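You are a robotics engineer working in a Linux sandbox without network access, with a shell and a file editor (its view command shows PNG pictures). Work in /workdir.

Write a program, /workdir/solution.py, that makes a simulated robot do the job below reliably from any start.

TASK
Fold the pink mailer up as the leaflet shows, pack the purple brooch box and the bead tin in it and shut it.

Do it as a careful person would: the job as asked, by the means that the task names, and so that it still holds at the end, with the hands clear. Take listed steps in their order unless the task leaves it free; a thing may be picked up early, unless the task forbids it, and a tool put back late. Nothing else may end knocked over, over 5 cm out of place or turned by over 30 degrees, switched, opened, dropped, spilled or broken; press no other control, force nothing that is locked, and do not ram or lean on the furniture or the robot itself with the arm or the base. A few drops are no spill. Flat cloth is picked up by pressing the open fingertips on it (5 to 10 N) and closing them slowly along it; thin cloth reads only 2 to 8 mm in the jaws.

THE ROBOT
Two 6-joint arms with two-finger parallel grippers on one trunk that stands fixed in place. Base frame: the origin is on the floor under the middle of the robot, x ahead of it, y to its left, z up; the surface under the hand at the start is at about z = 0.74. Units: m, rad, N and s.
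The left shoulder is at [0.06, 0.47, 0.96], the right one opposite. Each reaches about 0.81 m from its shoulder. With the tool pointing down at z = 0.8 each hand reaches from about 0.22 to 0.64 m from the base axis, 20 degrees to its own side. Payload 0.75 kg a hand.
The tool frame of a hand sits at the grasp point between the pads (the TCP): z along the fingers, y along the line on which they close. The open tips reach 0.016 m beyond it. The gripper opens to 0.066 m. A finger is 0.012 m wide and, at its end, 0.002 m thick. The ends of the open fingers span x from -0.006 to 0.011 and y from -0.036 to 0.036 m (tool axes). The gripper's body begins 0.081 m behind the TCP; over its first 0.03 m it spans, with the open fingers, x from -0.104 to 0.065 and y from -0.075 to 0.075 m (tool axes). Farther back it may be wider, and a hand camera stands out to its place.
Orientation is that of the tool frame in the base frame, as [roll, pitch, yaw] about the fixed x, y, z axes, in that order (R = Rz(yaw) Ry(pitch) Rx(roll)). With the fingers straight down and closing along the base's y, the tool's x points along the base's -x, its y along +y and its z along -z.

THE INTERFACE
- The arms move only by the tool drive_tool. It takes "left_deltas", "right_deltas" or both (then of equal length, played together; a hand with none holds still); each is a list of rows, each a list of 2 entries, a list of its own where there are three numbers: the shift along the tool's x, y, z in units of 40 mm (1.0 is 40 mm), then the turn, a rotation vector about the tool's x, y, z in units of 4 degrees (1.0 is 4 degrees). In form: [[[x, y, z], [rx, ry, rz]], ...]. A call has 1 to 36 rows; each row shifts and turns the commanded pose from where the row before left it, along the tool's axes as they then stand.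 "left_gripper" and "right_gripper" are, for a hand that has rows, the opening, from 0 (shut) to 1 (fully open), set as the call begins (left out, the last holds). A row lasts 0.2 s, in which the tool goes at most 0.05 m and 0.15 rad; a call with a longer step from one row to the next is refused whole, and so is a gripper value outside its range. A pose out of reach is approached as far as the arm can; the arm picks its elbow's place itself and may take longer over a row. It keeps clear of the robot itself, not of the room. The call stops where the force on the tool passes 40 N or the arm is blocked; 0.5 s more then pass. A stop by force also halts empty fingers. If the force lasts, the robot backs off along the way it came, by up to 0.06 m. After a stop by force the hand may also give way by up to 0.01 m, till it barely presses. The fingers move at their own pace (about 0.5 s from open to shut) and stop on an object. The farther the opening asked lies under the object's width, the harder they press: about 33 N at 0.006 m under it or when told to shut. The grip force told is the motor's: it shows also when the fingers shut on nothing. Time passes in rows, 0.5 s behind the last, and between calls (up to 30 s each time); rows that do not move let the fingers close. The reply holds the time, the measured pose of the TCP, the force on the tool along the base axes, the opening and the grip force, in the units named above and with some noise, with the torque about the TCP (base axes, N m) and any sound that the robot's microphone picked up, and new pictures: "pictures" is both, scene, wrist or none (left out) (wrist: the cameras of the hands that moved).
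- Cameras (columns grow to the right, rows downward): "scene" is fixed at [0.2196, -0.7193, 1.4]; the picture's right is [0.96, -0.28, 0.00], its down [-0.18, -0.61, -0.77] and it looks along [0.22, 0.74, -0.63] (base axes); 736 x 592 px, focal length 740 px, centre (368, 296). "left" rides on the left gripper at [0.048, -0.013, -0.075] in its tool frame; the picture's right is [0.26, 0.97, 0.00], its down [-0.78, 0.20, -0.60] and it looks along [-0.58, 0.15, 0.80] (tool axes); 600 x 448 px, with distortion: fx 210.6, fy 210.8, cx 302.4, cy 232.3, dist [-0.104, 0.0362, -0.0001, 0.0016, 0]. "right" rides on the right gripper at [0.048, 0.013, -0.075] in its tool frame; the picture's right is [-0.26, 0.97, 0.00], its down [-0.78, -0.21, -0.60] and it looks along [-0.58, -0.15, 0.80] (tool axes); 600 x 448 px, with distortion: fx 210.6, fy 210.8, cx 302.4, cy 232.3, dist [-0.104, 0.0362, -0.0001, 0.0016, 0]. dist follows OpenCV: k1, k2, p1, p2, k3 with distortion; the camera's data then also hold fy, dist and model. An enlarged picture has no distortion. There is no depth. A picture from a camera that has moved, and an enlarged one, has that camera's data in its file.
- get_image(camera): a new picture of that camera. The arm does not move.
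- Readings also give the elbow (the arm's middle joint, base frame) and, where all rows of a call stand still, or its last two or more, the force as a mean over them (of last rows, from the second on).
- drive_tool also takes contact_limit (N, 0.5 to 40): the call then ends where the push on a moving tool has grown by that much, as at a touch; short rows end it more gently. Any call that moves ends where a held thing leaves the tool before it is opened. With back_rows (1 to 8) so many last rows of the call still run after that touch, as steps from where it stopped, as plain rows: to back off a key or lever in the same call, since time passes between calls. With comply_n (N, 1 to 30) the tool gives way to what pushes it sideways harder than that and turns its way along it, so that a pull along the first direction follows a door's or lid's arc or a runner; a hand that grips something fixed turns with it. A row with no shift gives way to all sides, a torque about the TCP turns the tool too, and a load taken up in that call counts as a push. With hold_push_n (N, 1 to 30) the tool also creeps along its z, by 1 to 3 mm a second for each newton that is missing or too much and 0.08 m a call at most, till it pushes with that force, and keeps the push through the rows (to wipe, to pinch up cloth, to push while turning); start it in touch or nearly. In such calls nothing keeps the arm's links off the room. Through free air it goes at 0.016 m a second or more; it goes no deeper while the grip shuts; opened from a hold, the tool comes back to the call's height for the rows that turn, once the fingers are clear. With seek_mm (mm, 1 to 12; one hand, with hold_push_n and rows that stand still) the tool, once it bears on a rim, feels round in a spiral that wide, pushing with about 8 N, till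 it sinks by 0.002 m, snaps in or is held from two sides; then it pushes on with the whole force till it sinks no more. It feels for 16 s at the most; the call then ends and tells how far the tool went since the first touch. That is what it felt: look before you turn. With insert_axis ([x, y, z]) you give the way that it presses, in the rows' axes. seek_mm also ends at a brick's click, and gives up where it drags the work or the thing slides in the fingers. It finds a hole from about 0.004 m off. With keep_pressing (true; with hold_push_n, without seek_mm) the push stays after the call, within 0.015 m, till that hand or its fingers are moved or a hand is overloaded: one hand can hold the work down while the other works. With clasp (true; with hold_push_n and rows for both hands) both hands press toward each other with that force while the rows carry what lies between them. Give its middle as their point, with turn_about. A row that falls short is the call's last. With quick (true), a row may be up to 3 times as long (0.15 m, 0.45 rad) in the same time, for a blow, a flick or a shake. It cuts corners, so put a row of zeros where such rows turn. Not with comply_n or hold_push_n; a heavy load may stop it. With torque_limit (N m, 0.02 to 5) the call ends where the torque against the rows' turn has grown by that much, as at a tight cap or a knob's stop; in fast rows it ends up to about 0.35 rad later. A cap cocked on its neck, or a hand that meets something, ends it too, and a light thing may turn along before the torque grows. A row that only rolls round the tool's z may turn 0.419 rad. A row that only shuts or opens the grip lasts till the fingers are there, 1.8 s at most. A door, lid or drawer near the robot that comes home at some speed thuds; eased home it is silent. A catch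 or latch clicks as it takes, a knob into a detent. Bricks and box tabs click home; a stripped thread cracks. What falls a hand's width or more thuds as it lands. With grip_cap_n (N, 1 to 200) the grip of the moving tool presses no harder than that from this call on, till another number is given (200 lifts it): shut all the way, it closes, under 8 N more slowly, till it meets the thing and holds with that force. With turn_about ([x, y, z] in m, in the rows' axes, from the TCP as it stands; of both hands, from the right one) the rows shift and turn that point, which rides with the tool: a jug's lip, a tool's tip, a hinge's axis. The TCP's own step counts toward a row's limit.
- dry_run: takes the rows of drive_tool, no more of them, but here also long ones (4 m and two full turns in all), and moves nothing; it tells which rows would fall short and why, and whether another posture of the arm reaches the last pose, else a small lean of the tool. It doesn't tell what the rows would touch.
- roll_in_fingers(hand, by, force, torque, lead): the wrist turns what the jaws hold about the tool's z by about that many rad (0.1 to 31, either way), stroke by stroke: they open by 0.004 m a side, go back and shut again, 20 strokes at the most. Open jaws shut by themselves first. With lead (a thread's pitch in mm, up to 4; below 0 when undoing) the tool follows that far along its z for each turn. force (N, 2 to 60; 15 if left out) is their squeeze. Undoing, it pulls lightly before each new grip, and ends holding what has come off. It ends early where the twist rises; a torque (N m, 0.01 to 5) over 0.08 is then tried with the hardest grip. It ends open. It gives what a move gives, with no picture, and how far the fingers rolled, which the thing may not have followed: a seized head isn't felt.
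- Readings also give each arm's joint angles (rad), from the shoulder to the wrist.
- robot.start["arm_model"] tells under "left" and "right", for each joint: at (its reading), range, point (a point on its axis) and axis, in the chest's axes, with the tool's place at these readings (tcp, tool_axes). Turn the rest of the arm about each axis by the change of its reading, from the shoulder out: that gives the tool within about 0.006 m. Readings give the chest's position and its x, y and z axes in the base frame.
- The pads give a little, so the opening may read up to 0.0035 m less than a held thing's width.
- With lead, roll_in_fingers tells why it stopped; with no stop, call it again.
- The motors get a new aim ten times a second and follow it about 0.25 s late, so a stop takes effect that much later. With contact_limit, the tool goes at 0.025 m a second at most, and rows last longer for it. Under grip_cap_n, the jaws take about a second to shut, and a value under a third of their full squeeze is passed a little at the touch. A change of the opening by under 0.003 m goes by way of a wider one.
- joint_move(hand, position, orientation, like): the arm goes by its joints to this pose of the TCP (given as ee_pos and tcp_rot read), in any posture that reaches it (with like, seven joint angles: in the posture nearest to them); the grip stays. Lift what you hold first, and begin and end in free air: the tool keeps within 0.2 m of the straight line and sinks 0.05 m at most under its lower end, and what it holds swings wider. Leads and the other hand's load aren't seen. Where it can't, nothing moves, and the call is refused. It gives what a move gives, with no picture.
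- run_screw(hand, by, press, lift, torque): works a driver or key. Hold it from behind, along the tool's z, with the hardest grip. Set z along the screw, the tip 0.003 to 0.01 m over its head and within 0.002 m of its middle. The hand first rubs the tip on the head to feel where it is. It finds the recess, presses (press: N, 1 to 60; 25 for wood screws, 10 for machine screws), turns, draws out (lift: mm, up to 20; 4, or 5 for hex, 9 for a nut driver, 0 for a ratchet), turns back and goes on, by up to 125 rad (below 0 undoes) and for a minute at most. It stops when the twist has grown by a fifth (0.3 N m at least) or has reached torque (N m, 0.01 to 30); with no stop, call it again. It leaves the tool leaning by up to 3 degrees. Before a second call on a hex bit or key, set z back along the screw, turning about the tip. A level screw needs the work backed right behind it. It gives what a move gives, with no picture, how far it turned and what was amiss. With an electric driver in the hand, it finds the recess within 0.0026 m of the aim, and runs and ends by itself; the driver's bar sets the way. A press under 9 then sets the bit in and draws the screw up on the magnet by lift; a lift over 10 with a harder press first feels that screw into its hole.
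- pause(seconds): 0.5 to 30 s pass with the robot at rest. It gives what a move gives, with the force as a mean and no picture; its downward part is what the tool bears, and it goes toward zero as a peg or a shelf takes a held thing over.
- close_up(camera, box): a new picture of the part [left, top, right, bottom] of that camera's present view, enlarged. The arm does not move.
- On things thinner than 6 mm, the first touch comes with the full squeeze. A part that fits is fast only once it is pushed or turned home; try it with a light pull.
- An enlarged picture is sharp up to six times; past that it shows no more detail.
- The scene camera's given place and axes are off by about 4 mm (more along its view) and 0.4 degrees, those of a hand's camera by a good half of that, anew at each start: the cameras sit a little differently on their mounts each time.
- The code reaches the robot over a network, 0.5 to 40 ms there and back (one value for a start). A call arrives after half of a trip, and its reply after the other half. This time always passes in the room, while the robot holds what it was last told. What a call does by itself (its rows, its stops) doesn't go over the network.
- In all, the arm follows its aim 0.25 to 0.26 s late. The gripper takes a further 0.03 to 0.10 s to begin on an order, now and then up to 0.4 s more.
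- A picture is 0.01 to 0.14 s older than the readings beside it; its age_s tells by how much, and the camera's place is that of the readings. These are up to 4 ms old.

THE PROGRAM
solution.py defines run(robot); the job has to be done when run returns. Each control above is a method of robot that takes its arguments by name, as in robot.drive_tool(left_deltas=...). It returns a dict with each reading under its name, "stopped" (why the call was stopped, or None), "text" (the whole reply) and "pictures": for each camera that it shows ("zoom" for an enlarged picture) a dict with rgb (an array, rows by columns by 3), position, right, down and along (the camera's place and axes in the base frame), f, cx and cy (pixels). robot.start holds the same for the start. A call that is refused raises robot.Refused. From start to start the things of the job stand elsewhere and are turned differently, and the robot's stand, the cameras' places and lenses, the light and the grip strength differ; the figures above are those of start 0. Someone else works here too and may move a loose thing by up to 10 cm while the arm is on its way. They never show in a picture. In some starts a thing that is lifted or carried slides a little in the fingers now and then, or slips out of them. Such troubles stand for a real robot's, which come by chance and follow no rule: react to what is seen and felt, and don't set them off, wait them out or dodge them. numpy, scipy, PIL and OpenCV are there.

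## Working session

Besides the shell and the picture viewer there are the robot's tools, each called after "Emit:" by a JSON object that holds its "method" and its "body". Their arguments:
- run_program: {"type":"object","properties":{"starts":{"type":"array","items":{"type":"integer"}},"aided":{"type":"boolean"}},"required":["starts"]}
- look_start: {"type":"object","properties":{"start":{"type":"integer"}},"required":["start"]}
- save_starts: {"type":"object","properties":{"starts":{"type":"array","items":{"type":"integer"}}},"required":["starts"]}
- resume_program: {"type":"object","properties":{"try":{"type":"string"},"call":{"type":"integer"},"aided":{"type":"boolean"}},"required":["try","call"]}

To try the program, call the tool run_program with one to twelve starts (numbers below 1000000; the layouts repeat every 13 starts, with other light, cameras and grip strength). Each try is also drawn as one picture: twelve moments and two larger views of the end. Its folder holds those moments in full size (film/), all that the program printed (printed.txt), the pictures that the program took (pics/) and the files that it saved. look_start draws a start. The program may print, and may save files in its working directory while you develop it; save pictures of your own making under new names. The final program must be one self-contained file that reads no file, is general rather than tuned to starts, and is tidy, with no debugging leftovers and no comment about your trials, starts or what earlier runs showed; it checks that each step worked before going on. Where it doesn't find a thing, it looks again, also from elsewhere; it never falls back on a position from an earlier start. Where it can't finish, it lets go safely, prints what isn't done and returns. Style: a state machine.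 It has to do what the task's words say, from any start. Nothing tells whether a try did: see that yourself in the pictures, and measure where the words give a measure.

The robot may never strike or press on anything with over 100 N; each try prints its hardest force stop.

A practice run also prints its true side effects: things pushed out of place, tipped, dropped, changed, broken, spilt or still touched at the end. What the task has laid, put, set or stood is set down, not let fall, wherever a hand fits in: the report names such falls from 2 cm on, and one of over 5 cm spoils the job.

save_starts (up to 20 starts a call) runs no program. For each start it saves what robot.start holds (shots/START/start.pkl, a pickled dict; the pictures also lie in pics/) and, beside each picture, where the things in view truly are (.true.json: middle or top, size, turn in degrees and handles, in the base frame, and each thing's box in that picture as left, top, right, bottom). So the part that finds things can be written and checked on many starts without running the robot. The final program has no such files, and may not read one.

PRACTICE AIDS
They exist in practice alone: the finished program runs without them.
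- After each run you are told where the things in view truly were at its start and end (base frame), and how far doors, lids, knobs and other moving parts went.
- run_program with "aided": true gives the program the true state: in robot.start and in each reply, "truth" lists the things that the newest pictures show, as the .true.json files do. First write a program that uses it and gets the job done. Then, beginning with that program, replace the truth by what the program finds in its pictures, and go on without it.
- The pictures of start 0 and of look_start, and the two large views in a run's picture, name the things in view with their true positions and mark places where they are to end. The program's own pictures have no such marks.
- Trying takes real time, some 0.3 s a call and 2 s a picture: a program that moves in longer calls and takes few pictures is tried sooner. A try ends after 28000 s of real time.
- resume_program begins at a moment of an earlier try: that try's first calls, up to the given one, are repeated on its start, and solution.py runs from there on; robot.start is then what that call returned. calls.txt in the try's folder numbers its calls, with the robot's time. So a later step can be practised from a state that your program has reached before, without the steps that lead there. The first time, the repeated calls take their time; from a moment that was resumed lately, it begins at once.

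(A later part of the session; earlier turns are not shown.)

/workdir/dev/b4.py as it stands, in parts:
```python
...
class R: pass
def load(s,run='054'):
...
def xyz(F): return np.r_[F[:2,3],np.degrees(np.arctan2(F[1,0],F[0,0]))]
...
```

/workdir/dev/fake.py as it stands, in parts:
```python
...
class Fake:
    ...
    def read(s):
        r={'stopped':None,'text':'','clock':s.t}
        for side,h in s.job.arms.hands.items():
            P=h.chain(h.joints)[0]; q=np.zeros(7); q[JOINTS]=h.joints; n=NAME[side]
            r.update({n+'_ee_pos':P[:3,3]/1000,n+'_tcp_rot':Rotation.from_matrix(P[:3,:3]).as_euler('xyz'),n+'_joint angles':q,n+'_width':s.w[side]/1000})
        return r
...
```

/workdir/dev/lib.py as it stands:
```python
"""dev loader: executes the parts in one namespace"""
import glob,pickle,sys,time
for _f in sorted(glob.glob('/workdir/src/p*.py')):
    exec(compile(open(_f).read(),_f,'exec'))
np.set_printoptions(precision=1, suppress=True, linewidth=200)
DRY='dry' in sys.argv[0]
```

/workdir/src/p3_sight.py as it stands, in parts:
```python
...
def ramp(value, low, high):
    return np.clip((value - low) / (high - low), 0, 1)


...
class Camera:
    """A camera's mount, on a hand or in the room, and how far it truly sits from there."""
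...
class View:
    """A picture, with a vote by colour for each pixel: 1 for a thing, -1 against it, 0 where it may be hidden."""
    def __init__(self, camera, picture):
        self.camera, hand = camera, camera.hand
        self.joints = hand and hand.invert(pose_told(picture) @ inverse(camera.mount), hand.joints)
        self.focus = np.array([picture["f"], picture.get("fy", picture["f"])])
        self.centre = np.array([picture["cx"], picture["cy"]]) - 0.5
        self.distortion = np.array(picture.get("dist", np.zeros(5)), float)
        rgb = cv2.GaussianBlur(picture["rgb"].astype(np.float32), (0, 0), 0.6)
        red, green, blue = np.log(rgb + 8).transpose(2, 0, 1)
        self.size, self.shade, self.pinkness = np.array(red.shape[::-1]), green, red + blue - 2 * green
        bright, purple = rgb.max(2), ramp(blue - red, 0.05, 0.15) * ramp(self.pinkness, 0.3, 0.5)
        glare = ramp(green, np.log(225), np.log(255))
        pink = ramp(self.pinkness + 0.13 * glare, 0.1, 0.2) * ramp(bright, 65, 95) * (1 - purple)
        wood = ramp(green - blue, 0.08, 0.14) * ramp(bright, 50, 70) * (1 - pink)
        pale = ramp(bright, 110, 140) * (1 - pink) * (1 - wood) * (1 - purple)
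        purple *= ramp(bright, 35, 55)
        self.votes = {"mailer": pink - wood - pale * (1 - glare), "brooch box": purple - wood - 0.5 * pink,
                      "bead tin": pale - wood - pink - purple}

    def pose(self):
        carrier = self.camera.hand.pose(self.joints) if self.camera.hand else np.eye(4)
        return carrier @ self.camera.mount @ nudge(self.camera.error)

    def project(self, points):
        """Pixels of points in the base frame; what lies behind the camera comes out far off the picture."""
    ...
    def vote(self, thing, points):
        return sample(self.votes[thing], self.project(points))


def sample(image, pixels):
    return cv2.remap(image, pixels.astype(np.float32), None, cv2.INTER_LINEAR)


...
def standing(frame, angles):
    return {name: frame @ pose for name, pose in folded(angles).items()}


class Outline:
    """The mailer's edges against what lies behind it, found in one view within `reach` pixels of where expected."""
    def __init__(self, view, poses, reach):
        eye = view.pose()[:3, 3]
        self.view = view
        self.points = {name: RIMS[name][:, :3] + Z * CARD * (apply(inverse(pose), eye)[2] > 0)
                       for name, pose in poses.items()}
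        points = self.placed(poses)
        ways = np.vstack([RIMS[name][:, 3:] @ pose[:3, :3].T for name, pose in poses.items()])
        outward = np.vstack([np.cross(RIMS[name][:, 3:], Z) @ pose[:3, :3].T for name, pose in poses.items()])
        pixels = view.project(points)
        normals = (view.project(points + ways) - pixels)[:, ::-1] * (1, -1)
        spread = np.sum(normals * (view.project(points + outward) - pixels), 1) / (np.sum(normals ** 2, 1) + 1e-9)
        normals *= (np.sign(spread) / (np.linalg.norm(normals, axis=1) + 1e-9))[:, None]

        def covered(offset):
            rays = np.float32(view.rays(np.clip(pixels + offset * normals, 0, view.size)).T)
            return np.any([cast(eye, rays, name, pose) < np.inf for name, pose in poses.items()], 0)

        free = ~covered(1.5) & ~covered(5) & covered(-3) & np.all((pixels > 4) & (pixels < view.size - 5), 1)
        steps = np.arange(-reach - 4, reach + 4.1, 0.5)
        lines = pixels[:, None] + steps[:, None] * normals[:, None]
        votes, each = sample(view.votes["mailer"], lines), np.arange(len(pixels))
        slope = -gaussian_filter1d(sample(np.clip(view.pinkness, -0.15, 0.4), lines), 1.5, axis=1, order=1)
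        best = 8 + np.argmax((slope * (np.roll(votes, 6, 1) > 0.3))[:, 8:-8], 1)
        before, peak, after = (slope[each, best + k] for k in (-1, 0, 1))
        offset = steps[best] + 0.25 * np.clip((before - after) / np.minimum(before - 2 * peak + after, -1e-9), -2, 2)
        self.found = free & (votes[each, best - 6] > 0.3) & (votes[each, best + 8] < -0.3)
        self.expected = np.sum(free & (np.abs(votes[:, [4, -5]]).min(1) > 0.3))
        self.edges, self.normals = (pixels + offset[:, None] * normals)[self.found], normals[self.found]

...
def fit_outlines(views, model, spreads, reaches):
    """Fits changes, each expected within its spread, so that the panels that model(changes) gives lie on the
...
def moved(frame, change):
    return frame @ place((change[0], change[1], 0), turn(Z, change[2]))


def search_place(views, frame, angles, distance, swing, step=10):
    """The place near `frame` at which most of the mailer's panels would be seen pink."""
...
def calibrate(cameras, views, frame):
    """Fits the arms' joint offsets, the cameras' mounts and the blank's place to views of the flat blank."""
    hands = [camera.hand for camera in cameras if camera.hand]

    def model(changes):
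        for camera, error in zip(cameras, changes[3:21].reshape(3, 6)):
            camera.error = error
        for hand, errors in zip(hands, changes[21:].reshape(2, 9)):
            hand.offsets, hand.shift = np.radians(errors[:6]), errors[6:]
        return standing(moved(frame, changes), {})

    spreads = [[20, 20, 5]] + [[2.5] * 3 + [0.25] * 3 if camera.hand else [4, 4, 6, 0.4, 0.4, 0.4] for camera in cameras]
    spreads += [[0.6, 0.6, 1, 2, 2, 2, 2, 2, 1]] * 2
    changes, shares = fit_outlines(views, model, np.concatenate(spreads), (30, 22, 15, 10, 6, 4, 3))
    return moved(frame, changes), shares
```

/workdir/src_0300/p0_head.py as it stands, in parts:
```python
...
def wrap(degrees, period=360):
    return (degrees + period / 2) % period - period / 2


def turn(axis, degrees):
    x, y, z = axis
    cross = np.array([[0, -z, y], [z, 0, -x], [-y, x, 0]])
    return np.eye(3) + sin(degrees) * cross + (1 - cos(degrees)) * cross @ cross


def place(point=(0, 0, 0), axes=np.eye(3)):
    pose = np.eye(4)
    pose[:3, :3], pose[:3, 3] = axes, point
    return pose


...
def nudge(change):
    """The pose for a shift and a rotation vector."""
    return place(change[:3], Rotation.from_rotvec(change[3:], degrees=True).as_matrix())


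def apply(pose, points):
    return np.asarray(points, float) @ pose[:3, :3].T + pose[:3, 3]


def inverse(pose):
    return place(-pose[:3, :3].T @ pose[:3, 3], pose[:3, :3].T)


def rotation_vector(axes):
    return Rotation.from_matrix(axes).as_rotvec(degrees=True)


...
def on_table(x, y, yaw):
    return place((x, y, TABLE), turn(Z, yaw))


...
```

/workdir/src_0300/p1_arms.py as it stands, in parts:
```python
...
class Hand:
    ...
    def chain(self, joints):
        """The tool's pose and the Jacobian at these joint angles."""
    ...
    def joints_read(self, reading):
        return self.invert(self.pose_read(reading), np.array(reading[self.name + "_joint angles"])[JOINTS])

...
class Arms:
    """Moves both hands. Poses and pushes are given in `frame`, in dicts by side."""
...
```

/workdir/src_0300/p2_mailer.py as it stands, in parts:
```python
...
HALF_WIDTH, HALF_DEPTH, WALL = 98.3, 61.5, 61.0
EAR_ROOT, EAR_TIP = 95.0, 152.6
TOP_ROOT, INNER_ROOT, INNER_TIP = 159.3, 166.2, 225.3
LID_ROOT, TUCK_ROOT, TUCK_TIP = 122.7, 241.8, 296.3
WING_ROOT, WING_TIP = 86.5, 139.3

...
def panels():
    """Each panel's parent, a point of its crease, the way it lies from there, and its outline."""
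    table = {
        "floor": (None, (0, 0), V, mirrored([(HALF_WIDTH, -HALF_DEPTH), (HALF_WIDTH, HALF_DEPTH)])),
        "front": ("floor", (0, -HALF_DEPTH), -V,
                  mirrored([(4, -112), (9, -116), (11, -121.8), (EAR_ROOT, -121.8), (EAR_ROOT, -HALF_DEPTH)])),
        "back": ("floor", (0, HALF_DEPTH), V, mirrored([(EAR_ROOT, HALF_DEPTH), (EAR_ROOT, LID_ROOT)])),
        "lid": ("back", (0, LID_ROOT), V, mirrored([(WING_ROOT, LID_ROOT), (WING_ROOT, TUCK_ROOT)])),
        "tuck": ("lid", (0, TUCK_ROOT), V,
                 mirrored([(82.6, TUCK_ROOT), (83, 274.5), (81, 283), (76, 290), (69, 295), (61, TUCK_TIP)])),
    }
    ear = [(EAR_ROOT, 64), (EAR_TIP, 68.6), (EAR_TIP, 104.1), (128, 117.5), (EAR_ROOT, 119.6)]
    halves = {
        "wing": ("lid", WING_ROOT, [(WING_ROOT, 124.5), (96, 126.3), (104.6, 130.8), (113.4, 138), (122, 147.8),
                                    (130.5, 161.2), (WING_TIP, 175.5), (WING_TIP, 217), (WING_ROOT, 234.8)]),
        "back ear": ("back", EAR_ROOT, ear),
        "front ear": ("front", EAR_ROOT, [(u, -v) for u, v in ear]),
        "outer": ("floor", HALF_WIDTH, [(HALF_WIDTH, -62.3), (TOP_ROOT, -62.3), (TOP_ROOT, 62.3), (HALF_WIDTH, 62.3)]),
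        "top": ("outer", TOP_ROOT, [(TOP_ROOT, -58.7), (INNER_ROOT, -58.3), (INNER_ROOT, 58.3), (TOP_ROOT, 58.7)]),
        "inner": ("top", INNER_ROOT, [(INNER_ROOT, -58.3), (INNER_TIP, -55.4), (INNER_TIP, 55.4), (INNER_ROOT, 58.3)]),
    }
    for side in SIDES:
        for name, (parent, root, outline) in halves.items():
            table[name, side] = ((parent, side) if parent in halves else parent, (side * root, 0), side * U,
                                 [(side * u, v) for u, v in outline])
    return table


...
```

```bash
cd /workdir/dev; cat > b5.py <<'E'
from b4 import *
np.set_printoptions(precision=2)
def truepose(s,run='054'):
    st,log=pickle.load(open(f'/workdir/runs/{run}_start{s}/log.pkl','rb')); T={t['name']:t for r in [st]+log for t in r.get('truth',[])}
    m=T['pink mailer']; P=[];Q=[]
    for n,t in T.items():
        if 'pivot' in t:
            w=n.split()[2:]; sd={'left':-1,'right':1}.get(w[0]); k=' '.join(w[1:] if sd else w)
            loc={'outer wall':(98.3,0),'wall top':(159.3,0),'inner wall':(166.2,0),'back wall':(0,61.5),'lid':(0,122.7),'front wall':(0,-61.5),'tuck flap':(0,241.8)}.get(k)
            if loc: P.append((loc[0]*(sd or 1),loc[1],0)); Q.append(np.array(t['pivot'][:2])*1000)
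    o=least_squares(lambda x:(apply(on_table(*x),P)[:,:2]-Q).ravel(),[*np.array(m['centre'][:2])*1000,m['yaw']]); return o.x,np.abs(o.fun).max()
OUT={}
for s in(1,3,12):
    a,cams,Vs,S,m=load(s); x,e=truepose(s); F0=on_table(*x)
    F,sh=calibrate(cams,Vs,F0); print(s,'true',x,e,'fit',xyz(F))
    L=[]
    for v in Vs:
        e0=v.camera.error.copy()
        def model(x): v.camera.error=e0+x; return standing(F,{})
        x,sh=fit_outlines([v],model,[9,9,9,2,2,2],(5,3,3)); P1=F0@inverse(F)@v.pose(); v.camera.error=e0
        if v.camera.hand: L.append((v.camera.name,v.joints,P1))
        else: d=inverse(v.camera.mount)@P1; print('  scene err',d[:3,3],rotation_vector(d[:3,:3]))
    OUT[s]=a,cams,L
for s in OUT: OUT[s][0].robot=None
pickle.dump(OUT,open('cal3.pkl','wb'))
E
python3 b5.py; cat > b6.py <<'E'
from lib import *
np.set_printoptions(precision=2)
OUT=pickle.load(open('cal3.pkl','rb'))
def axes(h,q):
    ax,o,P,D=np.eye(3),np.zeros(3),[],[]
    for p,a,an in zip(h.points,h.axes,np.degrees(q-h.zero)):
        P.append(ax@p+o); D.append(ax@a); sw=turn(a,an); o,ax=o+ax@(p-sw@p),ax@sw
    return np.array(P),np.array(D)
def grav(h,q):
    T=h.chain(q)[0]; P,A=axes(h,q); tau=np.zeros(6)
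    for m,x,last in [(0.79,(P[1]+P[2])/2,1),(0.7,(P[2]+P[4])/2,2),(0.1,P[4],4),(0.65,T[:3,3]-120*T[:3,2]-20*T[:3,0],5)]:
        for i in range(last+1): tau[i]+=A[i]@np.cross(x-P[i],[0,0,-9.81*m])/1000
    return tau
for s,(a,cams,L) in OUT.items():
  for c in cams[1:]:
    h=c.hand; O=[l for l in L if l[0]==c.name]; G=[grav(h,o[1]) for o in O]; p0,a0=h.points.copy(),h.axes.copy(); home=h.home.copy()
    for mode in ('','xy','base','grav','xy grav','xy sgn','xy scale','xy len','len','xy tool'):
        def res(x,full=False):
            r=[]; e=x[21:27]
            if 'len' in mode:
                d1,d2,d3=(p0[2]-p0[1])*e[0]/300,(p0[4]-p0[2])*e[1]/300,home[:3,2]*e[2]
                h.points=p0+np.array([0*d1,0*d1,d1,d1,d1+d2,d1+d2]); h.home=place(d1+d2+d3)@home
            for o,g in zip(O,G):
                q=o[1]+np.radians(x[:6])
                if 'grav' in mode: q=q+np.radians(e)*g
                if 'sgn' in mode: q=q+np.radians(e)*np.tanh(g/0.05)
                if 'scale' in mode: q=q+np.radians(e)*(o[1]-USUAL_JOINTS)
                T=h.chain(q)[0]
                if 'xy' in mode or 'base' in mode: T=place(x[12:15])@T
                if 'base' in mode: T=place(p0[0])@nudge(np.r_[0,0,0,x[15:18]])@place(-p0[0])@T
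                if 'tool' in mode: T=T@nudge(np.r_[0,0,0,e[:3]])
                Tc=T@c.mount@nudge(x[6:12]); tip=apply(inverse(c.mount),TIP)
                r.append(np.r_[apply(o[2],tip)-apply(Tc,tip),3*rotation_vector(o[2][:3,:3]@Tc[:3,:3].T)])
            h.points,h.home=p0,home
            return np.array(r) if full else np.r_[np.ravel(r),x[:6]/4,x[6:9]/3,x[9:12]/0.3,x[12:15]/10,x[15:18]/1,x[18:21],e/(5 if 'len' in mode else 2)]*0.7
        o=least_squares(res,np.zeros(27)); x=o.x
        print(s,c.name[0],f'{mode:9s}{o.cost:5.1f}',f'{np.sqrt((res(x,True)[:,:3]**2).mean()):.2f}',x[:6].round(1),x[6:9].round(1),x[12:15].round(1),x[15:18].round(1) if 'base' in mode else x[21:27].round(1))
E
python3 b6.py | sed 's/  */ /g'
```

```text
1 true [315.06  83.58 -72.4 ] 0.46467241741493126 fit [315.55  82.5  -72.75]
  scene err [-2.37 -1.61 13.59] [ 0.06  0.18 -0.21]
3 true [298.4   54.33 -84.86] 0.7756956830666013 fit [308.72  47.9  -85.77]
  scene err [5.67 0.2  4.38] [-0.11 -0.45  0.44]
12 true [317.51  97.99 -74.88] 0.4544461942749365 fit [325.97  99.3  -74.78]
  scene err [-9.01 -1.82  6.39] [0.21 0.21 0.03]
1 l 10.7 0.87 [ 0.9 -0.5 0.5 -1.5 -0.6 -1.1] [ 4.1 -1.1 1.9] [0. 0. 0.] [0. 0. 0. 0. 0. 0.]
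1 l xy 3.4 0.44 [ 0.4 -0.2 -0.1 -1.5 -0.3 -1.4] [ 4.3 -0.4 0.4] [-4.6 -1.6 -2.5] [0. 0. 0. 0. 0. 0.]
1 l base 3.1 0.42 [ 0.4 -0.4 -0.1 -1.4 -0.3 -1.4] [ 4.2 -0.5 0.5] [-4.6 -1.1 -2.5] [ 0.2 0.1 -0. ]
1 l grav 8.1 0.68 [ 0.9 -0.7 0.3 -1.3 -0.6 -1.1] [ 4.2 -1.2 2.1] [ 0. -0. 0.] [0. 0. 0.1 1.6 0. 0.3]
1 l xy grav 3.0 0.41 [ 0.4 -0.4 -0.1 -1.4 -0.3 -1.4] [ 4.3 -0.3 0.4] [-3.9 -2. -2.8] [-0. 0. 0.1 0.6 0.1 0.5]
1 l xy sgn 3.2 0.44 [ 0.4 -0.1 -0.1 -1.5 -0.3 -1.4] [ 4.3 -0.4 0.6] [-4.6 -1.6 -2.5] [ 0. -0. -0. 0.1 0. 0.1]
1 l xy scale 2.9 0.37 [ 0.4 -0.4 0.2 -1.5 -0.4 -1.4] [ 4.2 0.1 -0.2] [-3.7 -2.4 -3.5] [-0.1 -0.1 -0.2 -0.1 -0.1 -0. ]
1 l xy len 2.9 0.37 [ 0.4 -0.1 -0.1 -1.5 -0.3 -1.4] [ 4.2 0.1 -0.2] [-3.1 -2.9 -4. ] [-1. -1.8 -0.7 0. 0. 0. ]
1 l len 7.6 0.73 [ 0.9 -0.1 0.1 -1.5 -0.5 -1. ] [4.1 0.1 0.4] [ 0. -0. -0.] [-2.4 -1.7 0.7 0. 0. 0. ]
1 l xy tool 3.3 0.44 [ 0.4 -0.2 -0.1 -1.5 -0.3 -1.1] [ 4.4 -0.4 0.4] [-4.6 -1.6 -2.5] [-0.1 0. 0.3 0. 0. 0. ]
1 r 12.0 1.08 [-0.4 -0.1 -0.1 0.7 1.2 0.3] [-0.7 0.6 1.1] [0. 0. 0.] [0. 0. 0. 0. 0. 0.]
1 r xy 8.4 0.92 [-0.1 -0.4 0.2 0.7 1.3 0.6] [-0.7 1.3 0.3] [ 3.7 -0.5 -2. ] [0. 0. 0. 0. 0. 0.]
1 r base 8.4 0.93 [-0.1 -0.5 0.2 0.7 1.3 0.6] [-0.7 1.3 0.3] [ 3.7 -0.5 -2. ] [-0.1 0.1 -0. ]
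1 r grav 9.9 0.93 [-0.4 0.5 -0.2 0.6 1.3 0.3] [-0.6 0.9 0.6] [0. 0. 0.] [-0. -0.1 -0. -0.5 0.1 0. ]
1 r xy grav 7.8 0.88 [-0. 0.2 -0.1 0.6 1.3 0.6] [-0.7 1.2 0.5] [ 3.1 -1.4 -0.9] [-0. -0.1 0. -0.2 0.1 -0.1]
1 r xy sgn 8.2 0.90 [-0.1 -0.3 0.1 0.6 1.3 0.6] [-0.7 1.4 0.3] [ 3.6 -0.5 -2.1] [ 0. -0.1 0. -0. 0.1 -0. ]
1 r xy scale 4.6 0.57 [ 0. -0.1 0.1 0.6 1. 0.6] [-0.6 2.9 -1.6] [ 3. -0.7 -2.5] [-0.7 -0.9 -0.6 0. -0.3 -0. ]
1 r xy len 3.6 0.49 [-0.1 -0.3 0.1 0.7 1.3 0.6] [-0.5 1.8 -0. ] [ 7.4 3.8 -2.4] [-4.6 -2.8 -2.9 0. 0. 0. ]
1 r len 9.9 0.95 [-0.4 -0.2 -0.1 0.7 1.3 0.3] [-0.7 1. 0.6] [-0. -0. -0.] [-1.5 1.6 -0.3 0. 0. 0. ]
1 r xy tool 8.4 0.92 [-0.1 -0.4 0.2 0.7 1.3 0.5] [-0.9 1.5 0.3] [ 3.7 -0.4 -2. ] [ 0.1 -0.1 0.1 0. 0. 0. ]
3 l 98.0 2.88 [-0. -2.1 3. 4. -5.1 4.2] [-1. -1.8 0.1] [0. 0. 0.] [0. 0. 0. 0. 0. 0.]
3 l xy 7.5 0.67 [-1.1 -0.5 0.3 4.2 -4.5 3.4] [-0.3 -2.6 0.5] [-16.4 3.5 -1.8] [0. 0. 0. 0. 0. 0.]
3 l base 7.3 0.67 [-1.1 -0.7 0.3 4.2 -4.5 3.3] [-0.3 -2.7 0.6] [-16.6 3.2 -1.8] [0. 0.2 0.1]
3 l grav 65.0 2.16 [-0.1 -3.5 2.2 4.7 -5.4 3.9] [-0.7 -2.3 0.9] [0. 0. 0.] [-0. 0.2 0.4 3.8 -0.9 -0.8]
3 l xy grav 7.0 0.64 [-1.1 -0.7 0.2 4.3 -4.6 3.3] [-0.3 -2.4 0.2] [-15.8 3. -2.1] [ 0. 0. 0.1 0.5 -0.4 0.3]
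3 l xy sgn 7.4 0.67 [-1.1 -0.4 0.2 4.2 -4.5 3.4] [-0.3 -2.6 0.5] [-16.4 3.6 -1.9] [-0. -0.1 0.1 -0. -0. 0.1]
3 l xy scale 6.2 0.56 [-1.1 -0.9 0.9 4.3 -4.7 3.3] [-0.3 -2. -0.3] [-14.8 2. -3. ] [ 0.1 -0.1 -0.4 -0.1 -0.3 0. ]
3 l xy len 6.1 0.57 [-1. -0.4 0.2 4.2 -4.5 3.4] [-0.4 -1.3 -1.1] [-14.1 1.5 -3.6] [-2. -2.6 -0.3 0. 0. 0. ]
3 l len 44.9 1.95 [ 0. -0.6 0.9 4.1 -5.1 4.3] [-1. -0.3 -1.3] [-0. 0. -0.] [-9.4 -8.1 -2.5 0. 0. 0. ]
3 l xy tool 7.4 0.67 [-1.1 -0.5 0.3 4.2 -4.5 2.7] [-0.3 -2.4 0.6] [-16.4 3.5 -1.8] [-0. -0.2 -0.7 0. 0. 0. ]
3 r 19.2 1.22 [ 0.8 0.1 -0. -2.1 0.2 3.2] [2.3 0.9 4.7] [0. 0. 0.] [0. 0. 0. 0. 0. 0.]
3 r xy 15.0 1.14 [ 0.4 -0.3 0.3 -2.1 0.3 2.8] [2.3 2. 2.8] [-1.2 4.8 -2.7] [0. 0. 0. 0. 0. 0.]
3 r base 9.6 0.93 [ 0.7 -0.1 0. -1.9 0.4 3.1] [2.3 1.7 2.8] [ 0.1 2.1 -2.6] [-0.4 -0.4 0. ]
3 r grav 15.7 1.12 [ 0.9 0.8 -0.9 -2.2 0.1 3.3] [2.4 1.5 4. ] [-0. 0. -0.] [-0. -0.1 0.3 -0.1 0.6 -0. ]
3 r xy grav 13.1 1.05 [ 0.5 0.2 -0.6 -2.2 0.2 3. ] [2.4 2.2 2.6] [-1.2 4.3 -2.2] [ 0. -0.1 0.3 -0. 0.5 -0.1]
3 r xy sgn 13.4 1.07 [ 0.4 -0.2 0.2 -2.3 0.3 3. ] [2.4 2.1 2.9] [-1.4 4.6 -3.2] [-0. -0.1 0. -0.1 0.2 0. ]
3 r xy scale 7.8 0.72 [ 0.5 -0.2 0.7 -2.2 -0.2 2.8] [2.5 4. 0.3] [-1.2 5.4 -4. ] [-0.6 -1.2 -1. 0.1 -0.5 -0. ]
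3 r xy len 9.2 0.78 [ 0.4 -0.2 0.2 -2.2 0.3 2.9] [2.5 3.2 1.4] [ 2.8 9.5 -4.1] [-4.9 -3.9 -2.3 0. 0. 0. ]
3 r len 17.2 1.11 [ 0.8 0. -0.2 -2.1 0.3 3.2] [2.3 2.6 2.6] [-0. -0. 0.] [-1.9 0.9 1.5 0. 0. 0. ]
3 r xy tool 14.5 1.13 [ 0.4 -0.3 0.3 -2.1 0.3 2.2] [2.3 1.5 2.8] [-1.2 4.7 -2.8] [-0.1 0.4 0.6 0. 0. 0. ]
12 l 32.0 1.47 [ 1.5 -0.4 0.5 -2. -2.1 2.3] [ 1.7 -2.6 2.8] [0. 0. 0.] [0. 0. 0. 0. 0. 0.]
12 l xy 5.4 0.63 [ 0.2 0. -0.2 -1.9 -1.6 1.3] [ 1.8 -1.1 -0.5] [-8.1 -6.6 -4.3] [0. 0. 0. 0. 0. 0.]
12 l base 3.6 0.52 [ 0.4 0.2 -0.4 -1.8 -1.6 1.5] [ 1.8 -1.4 -0.4] [-7.8 -5.2 -4.1] [ 0.2 -0.3 -0. ]
12 l grav 28.7 1.31 [ 1.5 -0.6 0.1 -1.8 -2.1 2.4] [ 1.8 -2.7 3. ] [0. 0. 0.] [-0. 0. 0.2 1.9 0.4 -0.1]
12 l xy grav 5.0 0.61 [ 0.3 0. -0.4 -2. -1.7 1.4] [ 1.8 -1.2 -0.3] [-8. -6.6 -4. ] [ 0. -0. 0.1 0.3 0.4 0.2]
12 l xy sgn 4.8 0.61 [ 0.3 -0. -0.2 -2. -1.6 1.4] [ 1.8 -1.2 -0.2] [-8.3 -6.6 -4.2] [ 0. -0. -0.1 0. 0.1 0.1]
12 l xy scale 4.5 0.55 [ 0.3 -0.1 0.1 -2. -1.8 1.4] [ 1.8 -0.3 -1.5] [-7.6 -7.2 -5.3] [-0.1 -0.3 -0.4 -0. -0.1 0. ]
12 l xy len 4.5 0.54 [ 0.3 0.1 -0.3 -2. -1.6 1.4] [ 1.7 -0.6 -1. ] [-6.5 -8. -5. ] [-2. -1.6 -1.2 0. 0. 0. ]
12 l len 26.9 1.33 [ 1.5 -0. -0.1 -1.9 -2. 2.4] [ 1.7 -0.5 0.2] [ 0. -0. -0.] [-3.4 -1.7 1.4 0. 0. 0. ]
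12 l xy tool 5.3 0.63 [ 0.2 0. -0.2 -1.9 -1.6 1.1] [ 2. -1.1 -0.5] [-8.1 -6.6 -4.3] [-0.2 0.1 -0.3 0. 0. 0. ]
12 r 38.3 1.77 [ 1. -0.6 0.7 -0.5 -2.4 1.7] [ 0.1 -1.9 1.9] [0. 0. 0.] [0. 0. 0. 0. 0. 0.]
12 r xy 11.6 1.02 [-0. -0.1 -0.4 -0.3 -2.1 0.8] [-0.1 -1.7 1. ] [-9.8 2. -2.2] [0. 0. 0. 0. 0. 0.]
12 r base 11.0 1.01 [ 0. -0.6 -0.4 -0.3 -2.1 0.9] [-0.1 -1.7 1. ] [-9.7 1.3 -2.3] [-0.5 0.3 0. ]
12 r grav 34.3 1.66 [ 1. -0.6 -0.2 -0.3 -2.5 1.6] [ 0. -1.8 1.9] [ 0. 0. -0.] [ 0. -0. 0.4 1.7 -0.4 -1.3]
12 r xy grav 10.3 0.94 [ 0.1 0.7 -0.8 -0.4 -2.2 0.9] [-0.1 -1.9 1.4] [-10.4 0.7 -0.5] [ 0. -0.1 0.1 0.2 0.2 -0.7]
12 r xy sgn 11.2 0.99 [ 0. -0.1 -0.3 -0.4 -2.2 0.8] [-0.1 -1.8 1.2] [-9.9 2. -2.1] [ 0. -0. -0.1 0. 0.1 -0.1]
12 r xy scale 5.8 0.58 [ 0.1 0.4 -0.6 -0.4 -2.4 0.9] [ 0. 0.2 -1.2] [-10.5 1.4 -2.6] [-0.8 -1. -0.7 -0.1 -0.2 -0. ]
12 r xy len 5.0 0.52 [ 0. 0. -0.4 -0.4 -2.2 0.9] [ 0.1 -0.2 -0.7] [-5.8 6.4 -1.7] [-5.4 -2.6 -1.3 0. 0. 0. ]
12 r len 15.5 1.01 [ 1. 0.1 -0.5 -0.5 -2.3 1.8] [ 0.1 0. -0.1] [-0. 0. 0.] [-5.8 -2.4 -0.2 0. 0. 0. ]
12 r xy tool 11.6 1.02 [-0. -0.1 -0.4 -0.3 -2.1 0.7] [-0.2 -1.8 0.9] [-9.8 2. -2.3] [0. 0.1 0.2 0. 0. 0. ]
```

```bash
cd /workdir/dev; cat > b7.py <<'E'
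from b4 import *
np.set_printoptions(precision=1)
OUT=pickle.load(open('cal3.pkl','rb'))
if 11 not in OUT:
    st,log=pickle.load(open('/workdir/runs/004_start11/log.pkl','rb')); r=R(); r.start=st; a=Arms(r)
    cams=[Camera('scene',st)]+[Camera(h.name,st,h) for h in a.hands.values()]; Vs=[]
    for tag,_,x in log:
        for c in cams[1:]:
            if tag==c.name: c.hand.joints=c.hand.joints_read(x); Vs.append(View(c,x['pictures'][c.name]))
    Vs.append(View(cams[0],log[0][2]['pictures']['scene']))
    F0=on_table(304,0,-87.7); F,sh=calibrate(cams,Vs,F0); L=[]
    for v in Vs[:-1]:
        e0=v.camera.error.copy()
        def model(x): v.camera.error=e0+x; return standing(F,{})
        x,sh=fit_outlines([v],model,[9,9,9,2,2,2],(5,3,3)); L.append((v.camera.name,v.joints,F0@inverse(F)@v.pose())); v.camera.error=e0
    a.robot=None; OUT[11]=a,cams,L; pickle.dump(OUT,open('cal3.pkl','wb'))
for s,(a,cams,L) in OUT.items():
  print(s,'chest',a.reading['chest position'],a.reading['chest axes'])
  for c in cams[1:]:
    h=c.hand; O=[l for l in L if l[0]==c.name]; p0=h.points.copy(); home=h.home.copy()
    for mode in ('xy','xy len'):
        def res(x,full=False):
            r=[]; e=x[15:18]
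            if 'len' in mode:
                d1,d2,d3=(p0[2]-p0[1])*e[0]/300,(p0[4]-p0[2])*e[1]/300,home[:3,2]*e[2]
                h.points=p0+np.array([0*d1,0*d1,d1,d1,d1+d2,d1+d2]); h.home=place(d1+d2+d3)@home
            for o in O:
                T=place(x[12:15])@h.chain(o[1]+np.radians(x[:6]))[0]
                Tc=T@c.mount@nudge(x[6:12]); tip=apply(inverse(c.mount),TIP)
                r.append(np.r_[apply(o[2],tip)-apply(Tc,tip),3*rotation_vector(o[2][:3,:3]@Tc[:3,:3].T)])
            h.points,h.home=p0,home
            return np.array(r) if full else np.r_[np.ravel(r),x[:6]/4,x[6:9]/3,x[9:12]/0.3,x[12:15]/10,e/5]*0.7
        o=least_squares(res,np.zeros(18)); x=o.x
        if s==11: print(s,c.name[0],f'{mode:9s}{o.cost:5.1f}',f'{np.sqrt((res(x,True)[:,:3]**2).mean()):.2f}',x[:6].round(1),x[6:9].round(1),x[12:15].round(1),x[15:])
        if mode=='xy' and c.name=='right' and s in(1,12):
            for o,r in zip(O,res(x,True)): print('   ',np.degrees(o[1]).round().astype(int),apply(o[2],apply(inverse(c.mount),TIP)).round().astype(int),r)
E
python3 b7.py | sed 's/  */ /g'
```

```text
1 chest [0.0002, -0.0, 0.9601] [[1.0, -0.0004, 0.0], [0.0004, 1.0, 0.0], [0.0, 0.0, 1.0]]
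 [ 66 6 110 -14 40 -102] [279 -79 930] [ 0.9 -0.7 -0.7 0.4 0.2 0.3]
 [ 37 20 116 73 37 157] [355 -97 854] [ 0.5 -1.4 -0.5 0.2 0. 0. ]
 [ 34 56 38 26 89 -151] [483 -78 861] [-1.8 -0.5 -0.2 -0.1 -0.2 -0.5]
 [ 34 34 80 28 62 -66] [ 436 -111 863] [-0.3 -0.4 0.1 -0.1 -0.1 -0. ]
 [ 56 13 113 -4 35 -33] [ 318 -112 863] [0.7 0.7 0.3 0.1 0.4 0.2]
 [ 41 18 127 102 27 -48] [338 -99 841] [ 0.5 -0.2 -0.5 -0. -0.1 0.2]
 [56 22 95 -4 51 59] [336 -87 868] [ 0.5 -0.5 -0.2 0.6 -0. 0.5]
 [36 53 44 20 82 32] [485 -74 861] [-1. -0.8 2.2 -0.6 -0.1 -0.3]
 [ 41 23 113 66 14 -117] [417 -98 835] [-1.3 1. 0.1 -0.6 -0.1 -0.3]
 [ 62 18 113 -40 31 -83] [ 339 -103 844] [-0.2 0.3 0.4 -0.2 0.2 0. ]
 [ 49 20 83 7 69 -133] [354 -91 940] [ 0.6 -0.6 -0.8 0.3 0. 0.1]
 [ 31 -8 120 11 63 -154] [ 314 -277 941] [ 1. 3. -0.2 0. 0.4 -0. ]
3 chest [0.0, 0.0001, 0.9601] [[1.0, -0.0004, 0.0], [0.0004, 1.0, 0.0], [0.0, 0.0, 1.0]]
12 chest [0.0001, -0.0002, 0.96] [[1.0, 0.0, 0.0], [0.0, 1.0, 0.0], [0.0, 0.0, 1.0]]
 [ 67 7 108 -15 41 -102] [271 -54 934] [ 1.2 -0.9 -0.9 0.7 0.7 0.3]
 [ 38 21 115 73 36 159] [355 -88 846] [ 0.2 -0.4 -0.3 -0.5 0. -0.1]
 [ 34 58 35 25 90 -149] [482 -63 856] [-1.7 -1. 0.4 -0.6 -0.6 -0.7]
 [ 35 35 78 28 63 -65] [435 -95 860] [-0.5 -0.3 0.6 -0.4 -0.4 0. ]
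 [ 56 14 111 -3 35 -33] [314 -89 864] [0.7 0.4 0.2 0.3 0.5 0.3]
 [ 42 19 125 102 26 -47] [333 -90 832] [ 0.9 0.1 -1.3 0.1 -0.6 0.4]
 [56 23 93 -4 53 59] [333 -62 868] [ 0.5 -0.3 -0.5 0.8 0.2 0.4]
 [36 55 41 21 83 33] [482 -58 857] [-1.3 -0.8 2.4 -0.8 -0.2 -0.1]
 [ 42 24 111 63 13 -113] [414 -87 833] [-1.6 0.6 0.1 -1.2 -0.5 -0.6]
 [ 63 19 112 -40 32 -82] [326 -80 841] [-0.3 0.2 0.2 0.1 0.4 0.1]
 [ 50 21 81 7 69 -132] [354 -71 939] [ 0.4 -0.7 -1.2 0.6 0.2 -0.1]
 [ 33 -7 120 10 62 -152] [ 317 -260 940] [ 1.4 3.1 0.4 -0.3 0.4 -0. ]
11 chest [-0.0, 0.0001, 0.9601] [[1.0, -0.0004, 0.0], [0.0004, 1.0, 0.0], [0.0, 0.0, 1.0]]
11 l xy 8.1 0.51 [ 0.2 -0.2 -0.5 0.3 -1.1 -1. ] [ 1. -1.7 -2.7] [-6.3 -0.5 -2.7] [0. 0. 0.]
11 l xy len 7.1 0.44 [ 0.2 -0.1 -0.6 0.3 -1.1 -1. ] [ 0.9 -1.9 -2.5] [-4.3 -3.3 -4. ] [-2.1 -2. -2.6]
11 r xy 10.5 0.68 [-0. 0. -0. -0.8 -0.4 1.1] [-1.2 -2. 1. ] [-4.3 -0.1 -0.6] [0. 0. 0.]
11 r xy len 9.2 0.62 [-0. 0.2 -0.1 -0.8 -0.4 1.1] [-1.2 -0.8 -0.7] [-2.3 2.8 -0.6] [-2.9 -1.6 -0.1]
```

```bash
cd /workdir/dev; cat > b8.py <<'E'
from b4 import *
np.set_printoptions(precision=2)
ALL=[]
names=[n for n in PANELS for _ in RIMS[n]]; RP=np.vstack([RIMS[n] for n in PANELS]); OUTW=np.cross(RP[:,3:],Z)
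for s in(1,3,12):
    a,cams,Vs,S,m=load(s); F0=on_table(*np.array(m['centre'][:2])*1000,m['yaw']); F,sh=calibrate(cams,Vs,F0)
    O=[Outline(v,standing(F,{}),3) for v in Vs]; hands=[c.hand for c in cams[1:]]
    x0=np.r_[0,0,0,np.ravel([c.error for c in cams]),np.ravel([np.r_[np.degrees(h.offsets),h.shift] for h in hands]),0,0,0]
    sp=np.r_[20,20,5,4,4,6,.4,.4,.4,[2.5,2.5,2.5,.25,.25,.25]*2,[.6,.6,1,3,3,3,8,8,3]*2,3,3,3]
    def res(x,mode,full=False):
        for c,e in zip(cams,x[3:21].reshape(3,6)): c.error=e
        for h,e in zip(hands,x[21:39].reshape(2,9)): h.offsets,h.shift=np.radians(e[:6]),e[6:]
        G=moved(F,x); r=[]; X=(RP[:,:3]+Z*CARD)*(1+x[41]/100*('sc' in mode))+OUTW*x[39]*('mm' in mode)
        for o in O:
            p=o.view.project(apply(G,X[o.found])); q=np.sum((p-o.edges)*o.normals,1)+x[40]*('px' in mode)
            if full: k=np.sum((o.view.project(apply(G,(X+OUTW)[o.found]))-p)*o.normals,1); eye=apply(inverse(G),o.view.pose()[:3,3]); d=eye-X[o.found]; r.append(np.c_[np.nonzero(o.found)[0],-q,k,(d*OUTW[o.found]).sum(1)/d[:,2]])
            else: r.append(np.sign(q)*np.sqrt(np.log1p(q*q/0.5))/2)
        return np.vstack(r) if full else np.r_[np.concatenate(r),x/sp]
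    for mode in('','mm','px','sc','mm px sc'):
        o=least_squares(res,x0,args=(mode,),max_nfev=8); x=o.x; print(s,f'{mode:9s}{o.cost:.0f}',x[39:],'scene z',x[5].round(1),'shift',x[27:30],x[36:39])
        if mode=='': ALL.append(res(x,mode,True))
A=np.vstack(ALL); pickle.dump(A,open('b8.pkl','wb'))
for lo,hi in((-9,-1),(-1,-.5),(-.5,0),(0,.3),(.3,9)):
    for k0,k1 in((0,.4),(.4,.8),(.8,1.3),(1.3,9)):
        m=(A[:,3]>lo)&(A[:,3]<hi)&(A[:,2]>k0)&(A[:,2]<k1); print(f'{np.median(A[m,1]) if m.any() else 0:6.2f}({m.sum()})',end='')
    print(' facing',lo,hi)
E
python3 b8.py
```

```text
1          185 [0. 0. 0.] scene z 11.9 shift [-8.11  0.43 -2.09] [ 0.38 -0.47  0.07]
1 mm       130 [0.86 0.   0.  ] scene z 5.7 shift [-9.54 -0.44 -1.81] [-0.33 -2.52  0.17]
1 px       126 [0.   0.67 0.  ] scene z 8.0 shift [-8.75 -0.04 -1.28] [ 0.04 -2.46  0.17]
1 sc       162 [0.  0.  0.8] scene z 2.5 shift [-5.98  0.8  -3.05] [ 2.   -1.07 -0.69]
1 mm px sc 120 [0.32 0.41 0.26] scene z 4.1 shift [-8.31 -0.18 -1.9 ] [ 0.52 -2.7  -0.18]
3          268 [0. 0. 0.] scene z 3.8 shift [-6.94 -0.4  -1.29] [ 1.9  -0.74 -0.85]
3 mm       206 [1.05 0.   0.  ] scene z -3.4 shift [-6.22  5.71 -1.18] [ 0.97  2.69 -0.27]
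3 px       199 [0.   0.84 0.  ] scene z -2.0 shift [-6.38  5.04 -0.75] [ 1.47  1.66 -0.39]
3 sc       247 [0.   0.   0.86] scene z -4.4 shift [-4.17  3.84 -2.36] [ 5.15  2.24 -1.48]
3 mm px sc 193 [0.4  0.54 0.29] scene z -5.9 shift [-5.27  7.   -1.33] [ 2.39  3.2  -0.65]
12          223 [0. 0. 0.] scene z 5.2 shift [-0.39 -6.86 -1.61] [-1.25 -1.58 -0.22]
12 mm       159 [1.11 0.   0.  ] scene z 2.0 shift [-2.11 -2.49 -2.09] [-4.85  0.79 -0.13]
12 px       158 [0.   0.83 0.  ] scene z 4.2 shift [-1.36 -3.32 -1.11] [-2.97 -0.78 -0.01]
12 sc       199 [0.  0.  0.9] scene z -1.8 shift [-0.72 -3.77 -2.67] [-1.59  0.04 -1.27]
12 mm px sc 148 [0.5  0.47 0.27] scene z 1.1 shift [-1.81 -1.99 -1.87] [-3.92  0.5  -0.43]
 -0.02(2972)  0.05(1007) -0.10(137) -0.47(9) facing -9 -1
  0.17(172)  0.19(1396)  0.17(494) -0.13(84) facing -1 -0.5
 -0.11(4)  0.28(944)  0.27(1034)  0.13(535) facing -0.5 0
  0.00(0)  0.44(272)  0.40(364)  0.33(334) facing 0 0.3
  0.93(31)  0.89(615)  0.56(439)  0.59(189) facing 0.3 9
```

```bash
cd /workdir/dev; python3 - <<'E'
import re
p='/workdir/src/p3_sight.py'; s=open(p).read()
s=s.replace("""        self.size, self.shade, self.pinkness = np.array(red.shape[::-1]), green, red + blue - 2 * green
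        bright, purple = rgb.max(2), ramp(blue - red, 0.05, 0.15) * ramp(self.pinkness, 0.3, 0.5)
        glare = ramp(green, np.log(225), np.log(255))
        pink = ramp(self.pinkness + 0.13 * glare, 0.1, 0.2)""","""        self.size, self.shade, self.rosiness = np.array(red.shape[::-1]), green, rgb @ np.float32([1, -2, 1])
        bright, hue, glare = rgb.max(2), red + blue - 2 * green, ramp(green, np.log(225), np.log(255))
        purple = ramp(blue - red, 0.05, 0.15) * ramp(hue, 0.3, 0.5)
        pink = ramp(hue + 0.13 * glare, 0.1, 0.2)""")
s=s.replace("sample(np.clip(view.pinkness, -0.15, 0.4), lines)","sample(view.rosiness, lines)")
s=s.replace("[[0.6, 0.6, 1, 2, 2, 2, 2, 2, 1]]","[[0.6, 0.6, 1, 3, 3, 3, 6, 6, 2]]")
open(p,'w').write(s)
E
python3 b8.py
```

```text
1          124 [0. 0. 0.] scene z 9.0 shift [-8.34 -0.01 -2.09] [ 0.33 -2.38 -0.64]
1 mm       114 [0.32 0.   0.  ] scene z 6.5 shift [-9.09 -0.52 -2.12] [-0.13 -3.19 -0.69]
1 px       115 [0.   0.22 0.  ] scene z 7.7 shift [-8.63 -0.24 -1.94] [ 0.12 -2.95 -0.63]
1 sc       115 [0.   0.   0.41] scene z 4.1 shift [-7.29  0.04 -2.73] [ 1.2  -2.73 -1.05]
1 mm px sc 110 [0.19 0.04 0.26] scene z 4.2 shift [-8.14 -0.33 -2.48] [ 0.63 -3.21 -0.94]
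3          207 [0. 0. 0.] scene z -0.1 shift [-6.78  2.93 -1.22] [ 1.74  0.95 -1.26]
3 mm       185 [0.59 0.   0.  ] scene z -4.2 shift [-6.4   6.33 -1.21] [ 0.77  2.84 -0.94]
3 px       186 [0.   0.42 0.  ] scene z -3.0 shift [-6.56  5.62 -1.08] [ 1.11  2.17 -1.07]
3 sc       196 [-0.    0.    0.55] scene z -5.9 shift [-4.89  5.8  -2.08] [ 3.93  2.86 -1.65]
3 mm px sc 181 [0.25 0.23 0.29] scene z -6.7 shift [-5.52  7.39 -1.59] [ 2.1   3.41 -1.28]
12          169 [0. 0. 0.] scene z 5.4 shift [-1.21 -3.16 -1.77] [-2.54  0.26 -0.75]
12 mm       143 [0.64 0.   0.  ] scene z 3.3 shift [-2.17 -1.28 -2.11] [-4.44  1.28 -0.64]
12 px       148 [0.   0.42 0.  ] scene z 4.7 shift [-1.68 -1.84 -1.62] [-3.33  0.47 -0.61]
12 sc       153 [0.   0.   0.62] scene z 0.6 shift [-1.49 -1.2  -2.5 ] [-2.77  1.51 -1.39]
12 mm px sc 139 [0.37 0.12 0.31] scene z 1.6 shift [-2.05 -0.68 -2.32] [-3.92  1.53 -1.01]
 -0.02(3002)  0.03(1003) -0.10(133) -0.37(8) facing -9 -1
  0.05(180)  0.10(1399)  0.17(489) -0.10(84) facing -1 -0.5
 -0.06(5)  0.18(957)  0.16(1041)  0.12(534) facing -0.5 0
  0.00(0)  0.15(273)  0.20(367)  0.21(317) facing 0 0.3
  0.37(33)  0.33(628)  0.23(435)  0.10(198) facing 0.3 9
```

```bash
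cd /workdir/dev; sed -i "s/for mode in('','mm','px','sc','mm px sc'):/for mode in('mm px sc',):/; s/if mode=='': ALL.append(res(x,mode,True))/ALL.append(res(x,'px',True))/" b8.py; cat >> b8.py <<'E'
seg={}
for i,(n,p) in enumerate(zip(names,RP)):
    sd=n[1] if isinstance(n,tuple) else (1 if p[0]>0 else -1); o=OUTW[i]*(sd,1,1); key=(n[0] if isinstance(n,tuple) else n,int(round(np.degrees(np.arctan2(o[1],o[0]))))); m=(A[:,0]==i)&(A[:,2]>0.55)
    seg.setdefault(key,{}).setdefault(sd,[]).extend((A[m,1]/A[m,2]).tolist())
for k,d in seg.items():
    if sum(map(len,d.values()))>12: print(k,' '.join(f'{np.median(v):.2f}({len(v)})' for v in d.values() if v),end=' | ')
E
python3 b8.py | tail -1
```

```text
('front', -129) 1.00(17) 0.92(18) | ('front', -161) 0.94(17) 0.00(10) | ('front', -90) 0.94(204) 0.84(197) | ('lid', 0) 1.90(14) 1.76(21) | ('lid', 90) 1.81(4) 1.21(13) | ('tuck', -1) 0.03(53) 0.18(107) | ('tuck', 13) 0.11(10) 0.44(17) | ('tuck', 36) 0.37(10) 0.90(14) | ('tuck', 54) 0.74(7) 1.13(13) | ('tuck', 81) 0.92(8) 1.06(16) | ('tuck', 90) 1.20(102) 1.16(150) | ('wing', 71) 1.08(191) 1.00(155) | ('wing', 0) 0.26(141) 0.22(171) | ('wing', -32) 0.36(125) 0.40(129) | ('wing', -41) -0.03(83) 0.10(80) | ('wing', -51) -0.15(52) -0.06(45) | ('wing', -62) -0.31(53) -0.27(51) | ('back ear', 86) 0.81(215) 0.91(259) | ('back ear', 61) 0.55(130) 0.64(206) | ('back ear', 0) 0.39(104) 0.49(223) | ('front ear', 0) 0.15(51) 0.71(122) | ('front ear', -61) 0.99(17) 0.78(80) | ('front ear', -86) 1.07(27) 1.03(95) | ('outer', 90) 0.66(45) 0.79(63) | ('outer', -90) 0.88(18) 0.85(43) | ('top', 87) 0.27(29) 0.37(63) | ('top', -87) 0.51(12) 0.42(27) | ('inner', 87) 0.31(176) 0.53(499) | ('inner', 0) 1.03(229) 1.00(494) | ('inner', -87) 0.64(88) 0.60(247) | 
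```

```bash
cd /workdir; python3 - <<'E'
p='/workdir/src/p2_mailer.py'; s=open(p).read()
s=s.replace("EAR_ROOT, EAR_TIP = 95.0, 152.6","EAR_ROOT, EAR_TIP = 95.0, 153.0").replace("159.3, 166.2, 225.3","159.3, 166.2, 226.2").replace("122.7, 241.8, 296.3","122.7, 241.8, 297.3")
s=s.replace("[(4, -112), (9, -116), (11, -121.8), (EAR_ROOT, -121.8), (EAR_ROOT, -HALF_DEPTH)]","[(4, -113), (9, -117), (11, -122.5), (EAR_ROOT, -122.5), (EAR_ROOT, -HALF_DEPTH)]")
s=s.replace("[(82.6, TUCK_ROOT), (83, 274.5), (81, 283), (76, 290), (69, 295), (61, TUCK_TIP)]","[(82.8, TUCK_ROOT), (83, 274.5), (81.4, 283), (76.5, 290.6), (69.3, 296), (61, TUCK_TIP)]")
s=s.replace("(EAR_TIP, 104.1), (128, 117.5), (EAR_ROOT, 119.6)","(EAR_TIP, 104.6), (128, 118.3), (EAR_ROOT, 120.5)")
s=s.replace("(130.5, 161.2), (WING_TIP, 175.5), (WING_TIP, 217), (WING_ROOT, 234.8)","(130.9, 161.2), (WING_TIP, 175), (WING_TIP, 218), (WING_ROOT, 235.8)").replace("86.5, 139.3","86.5, 139.5")
s=s.replace("-62.3","-63").replace("62.3","63").replace("58.7","59").replace("58.3","58.7").replace("55.4","55.9")
open(p,'w').write(s)
E
cat >> src/p3_sight.py <<'E'


# ---------------------------------------------------------------- finding the things to pack

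THINGS = {"brooch box": (54, 75, 18), "bead tin": (46, 62, 17)}


def search_thing(views, thing, low, high, step, level=0):
    """The pose, with its length along y, at which a thing's top fits the votes best, and how well, up to 1."""
    width, length, height = THINGS[thing]
    x, y = np.meshgrid(*[np.arange(a - 50, b + 50, step) for a, b in zip(low, high)], indexing="ij")
    votes = np.array([view.vote(thing, np.dstack([x, y, 0 * x + TABLE + level + height])) for view in views])
    votes = np.float32(votes.sum(0) / np.maximum(1, np.abs(votes).sum(0)))
    margin = int(50 / step)
    patch, best, most = step * np.dstack(np.mgrid[-margin:margin + 1, -margin:margin + 1]), None, -np.inf
    for yaw in np.arange(0, 180, 2 * step):
        beyond = np.max(np.abs(patch @ turn(Z, yaw)[:2, :2]) - (width / 2, length / 2), 2)
        inside, around = ramp(-beyond, 0, step), ramp(beyond, 0, step) * (beyond < 10)
        scores = cv2.matchTemplate(votes, np.float32(inside / inside.sum() - around / around.sum()), cv2.TM_CCORR) / 2
        if scores.max() > most:
            index, most = tuple(np.add(np.unravel_index(scores.argmax(), scores.shape), margin)), scores.max()
            best = place((x[index], y[index], TABLE + level), turn(Z, yaw))
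    return best, most
E
cd dev; cat > b9.py <<'E'
from b4 import *
import json
np.set_printoptions(precision=0)
TN={'brooch box':'purple brooch box','bead tin':'bead tin'}
def err(P,t): return np.r_[P[:2,3]-np.array(t['centre'][:2])*1000,wrap(xyz(P)[2]+90-t['yaw'],180)]
ims=[]
for s in range(13):
    st=pickle.load(open(f'/workdir/shots/{s}/start.pkl','rb')); r=R(); r.start=st; a=Arms(r); T={t['name']:t for t in json.load(open(f'/workdir/shots/{s}/pics/000_scene.true.json'))['things']}
    cams=[Camera('scene',st)]+[Camera(h.name,st,h) for h in a.hands.values()]; S=[View(c,st['pictures'][c.name]) for c in cams]; o=f'{s}'
    m=T['pink mailer']; F=search_place(S,on_table(330,70,-90),{},160,60,20); o+=f" M {xyz(F)-np.r_[np.array(m['centre'][:2])*1000,m['yaw']]}"
    for th in THINGS:
        t=time.time(); P,sc=search_thing(S[:1],th,(200,-500),(590,620),3); o+=f' | {th[:4]} {sc:.2f} {err(P,T[TN[th]]) if TN[th] in T else "hidden"}'
        if TN[th] in T:
            u=S[0].project(np.array(T[TN[th]]['centre'])*1000); ims.append(cv2.resize(cv2.getRectSubPix(st['pictures']['scene']['rgb'][...,::-1].copy(),(80,80),tuple(map(float,u))),(160,160)))
    print(o,f'{time.time()-t:.2f}')
ims+=[0*ims[0]]*(27-len(ims)); cv2.imwrite('../v/a.png',np.vstack([np.hstack(ims[i:i+9]) for i in(0,9,18)]))
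E
python3 b9.py
```

```text
0 M [-3. 13. -3.] | broo 0.60 [-18. -11.  83.] | bead 0.94 [-4.  7.  2.] 0.03
1 M [-5.  6.  2.] | broo 0.59 [ 2.  8. -8.] | bead 0.86 [-5.  4. -2.] 0.03
2 M [ 4. 13.  2.] | broo 0.70 [-3. -1. -1.] | bead 0.73 [-2. -5.  2.] 0.03
3 M [-8. 16. -1.] | broo 0.59 [10. -5.  3.] | bead 0.49 [13. -3.  5.] 0.03
4 M [-5. -9. -2.] | broo 0.61 [-13.  -9.   3.] | bead 0.94 [-4.  1.  0.] 0.03
5 M [3. 6. 2.] | broo 0.61 [-10. -29.  85.] | bead 0.96 [ 3. -7.  2.] 0.03
6 M [-20.  -9.  -2.] | broo 0.57 [  5. -27. -85.] | bead 0.97 [-3. -2.  2.] 0.03
7 M [ 14. -14.   7.] | broo 0.63 [-17. -18. -88.] | bead 0.94 [ 0. -6. -2.] 0.03
8 M [2. 1. 0.] | broo 0.60 [-13.  -1.  -3.] | bead 0.95 [-5. 11.  1.] 0.03
9 M [ 8.  7. -3.] | broo 0.40 [-23. -17.   7.] | bead 0.52 [-31. 295. -38.] 0.03
10 M [5. 1. 3.] | broo 0.59 [-14.  -6. -90.] | bead 0.95 [ 0. -6. -3.] 0.03
11 M [ 6. 10.  2.] | broo 0.44 [ 0. -8. -5.] | bead 0.90 [ 9.  3. -2.] 0.03
12 M [-7. -8. -3.] | broo 0.60 [  8. -26.  -2.] | bead 0.95 [ 4. -7. -3.] 0.03
```

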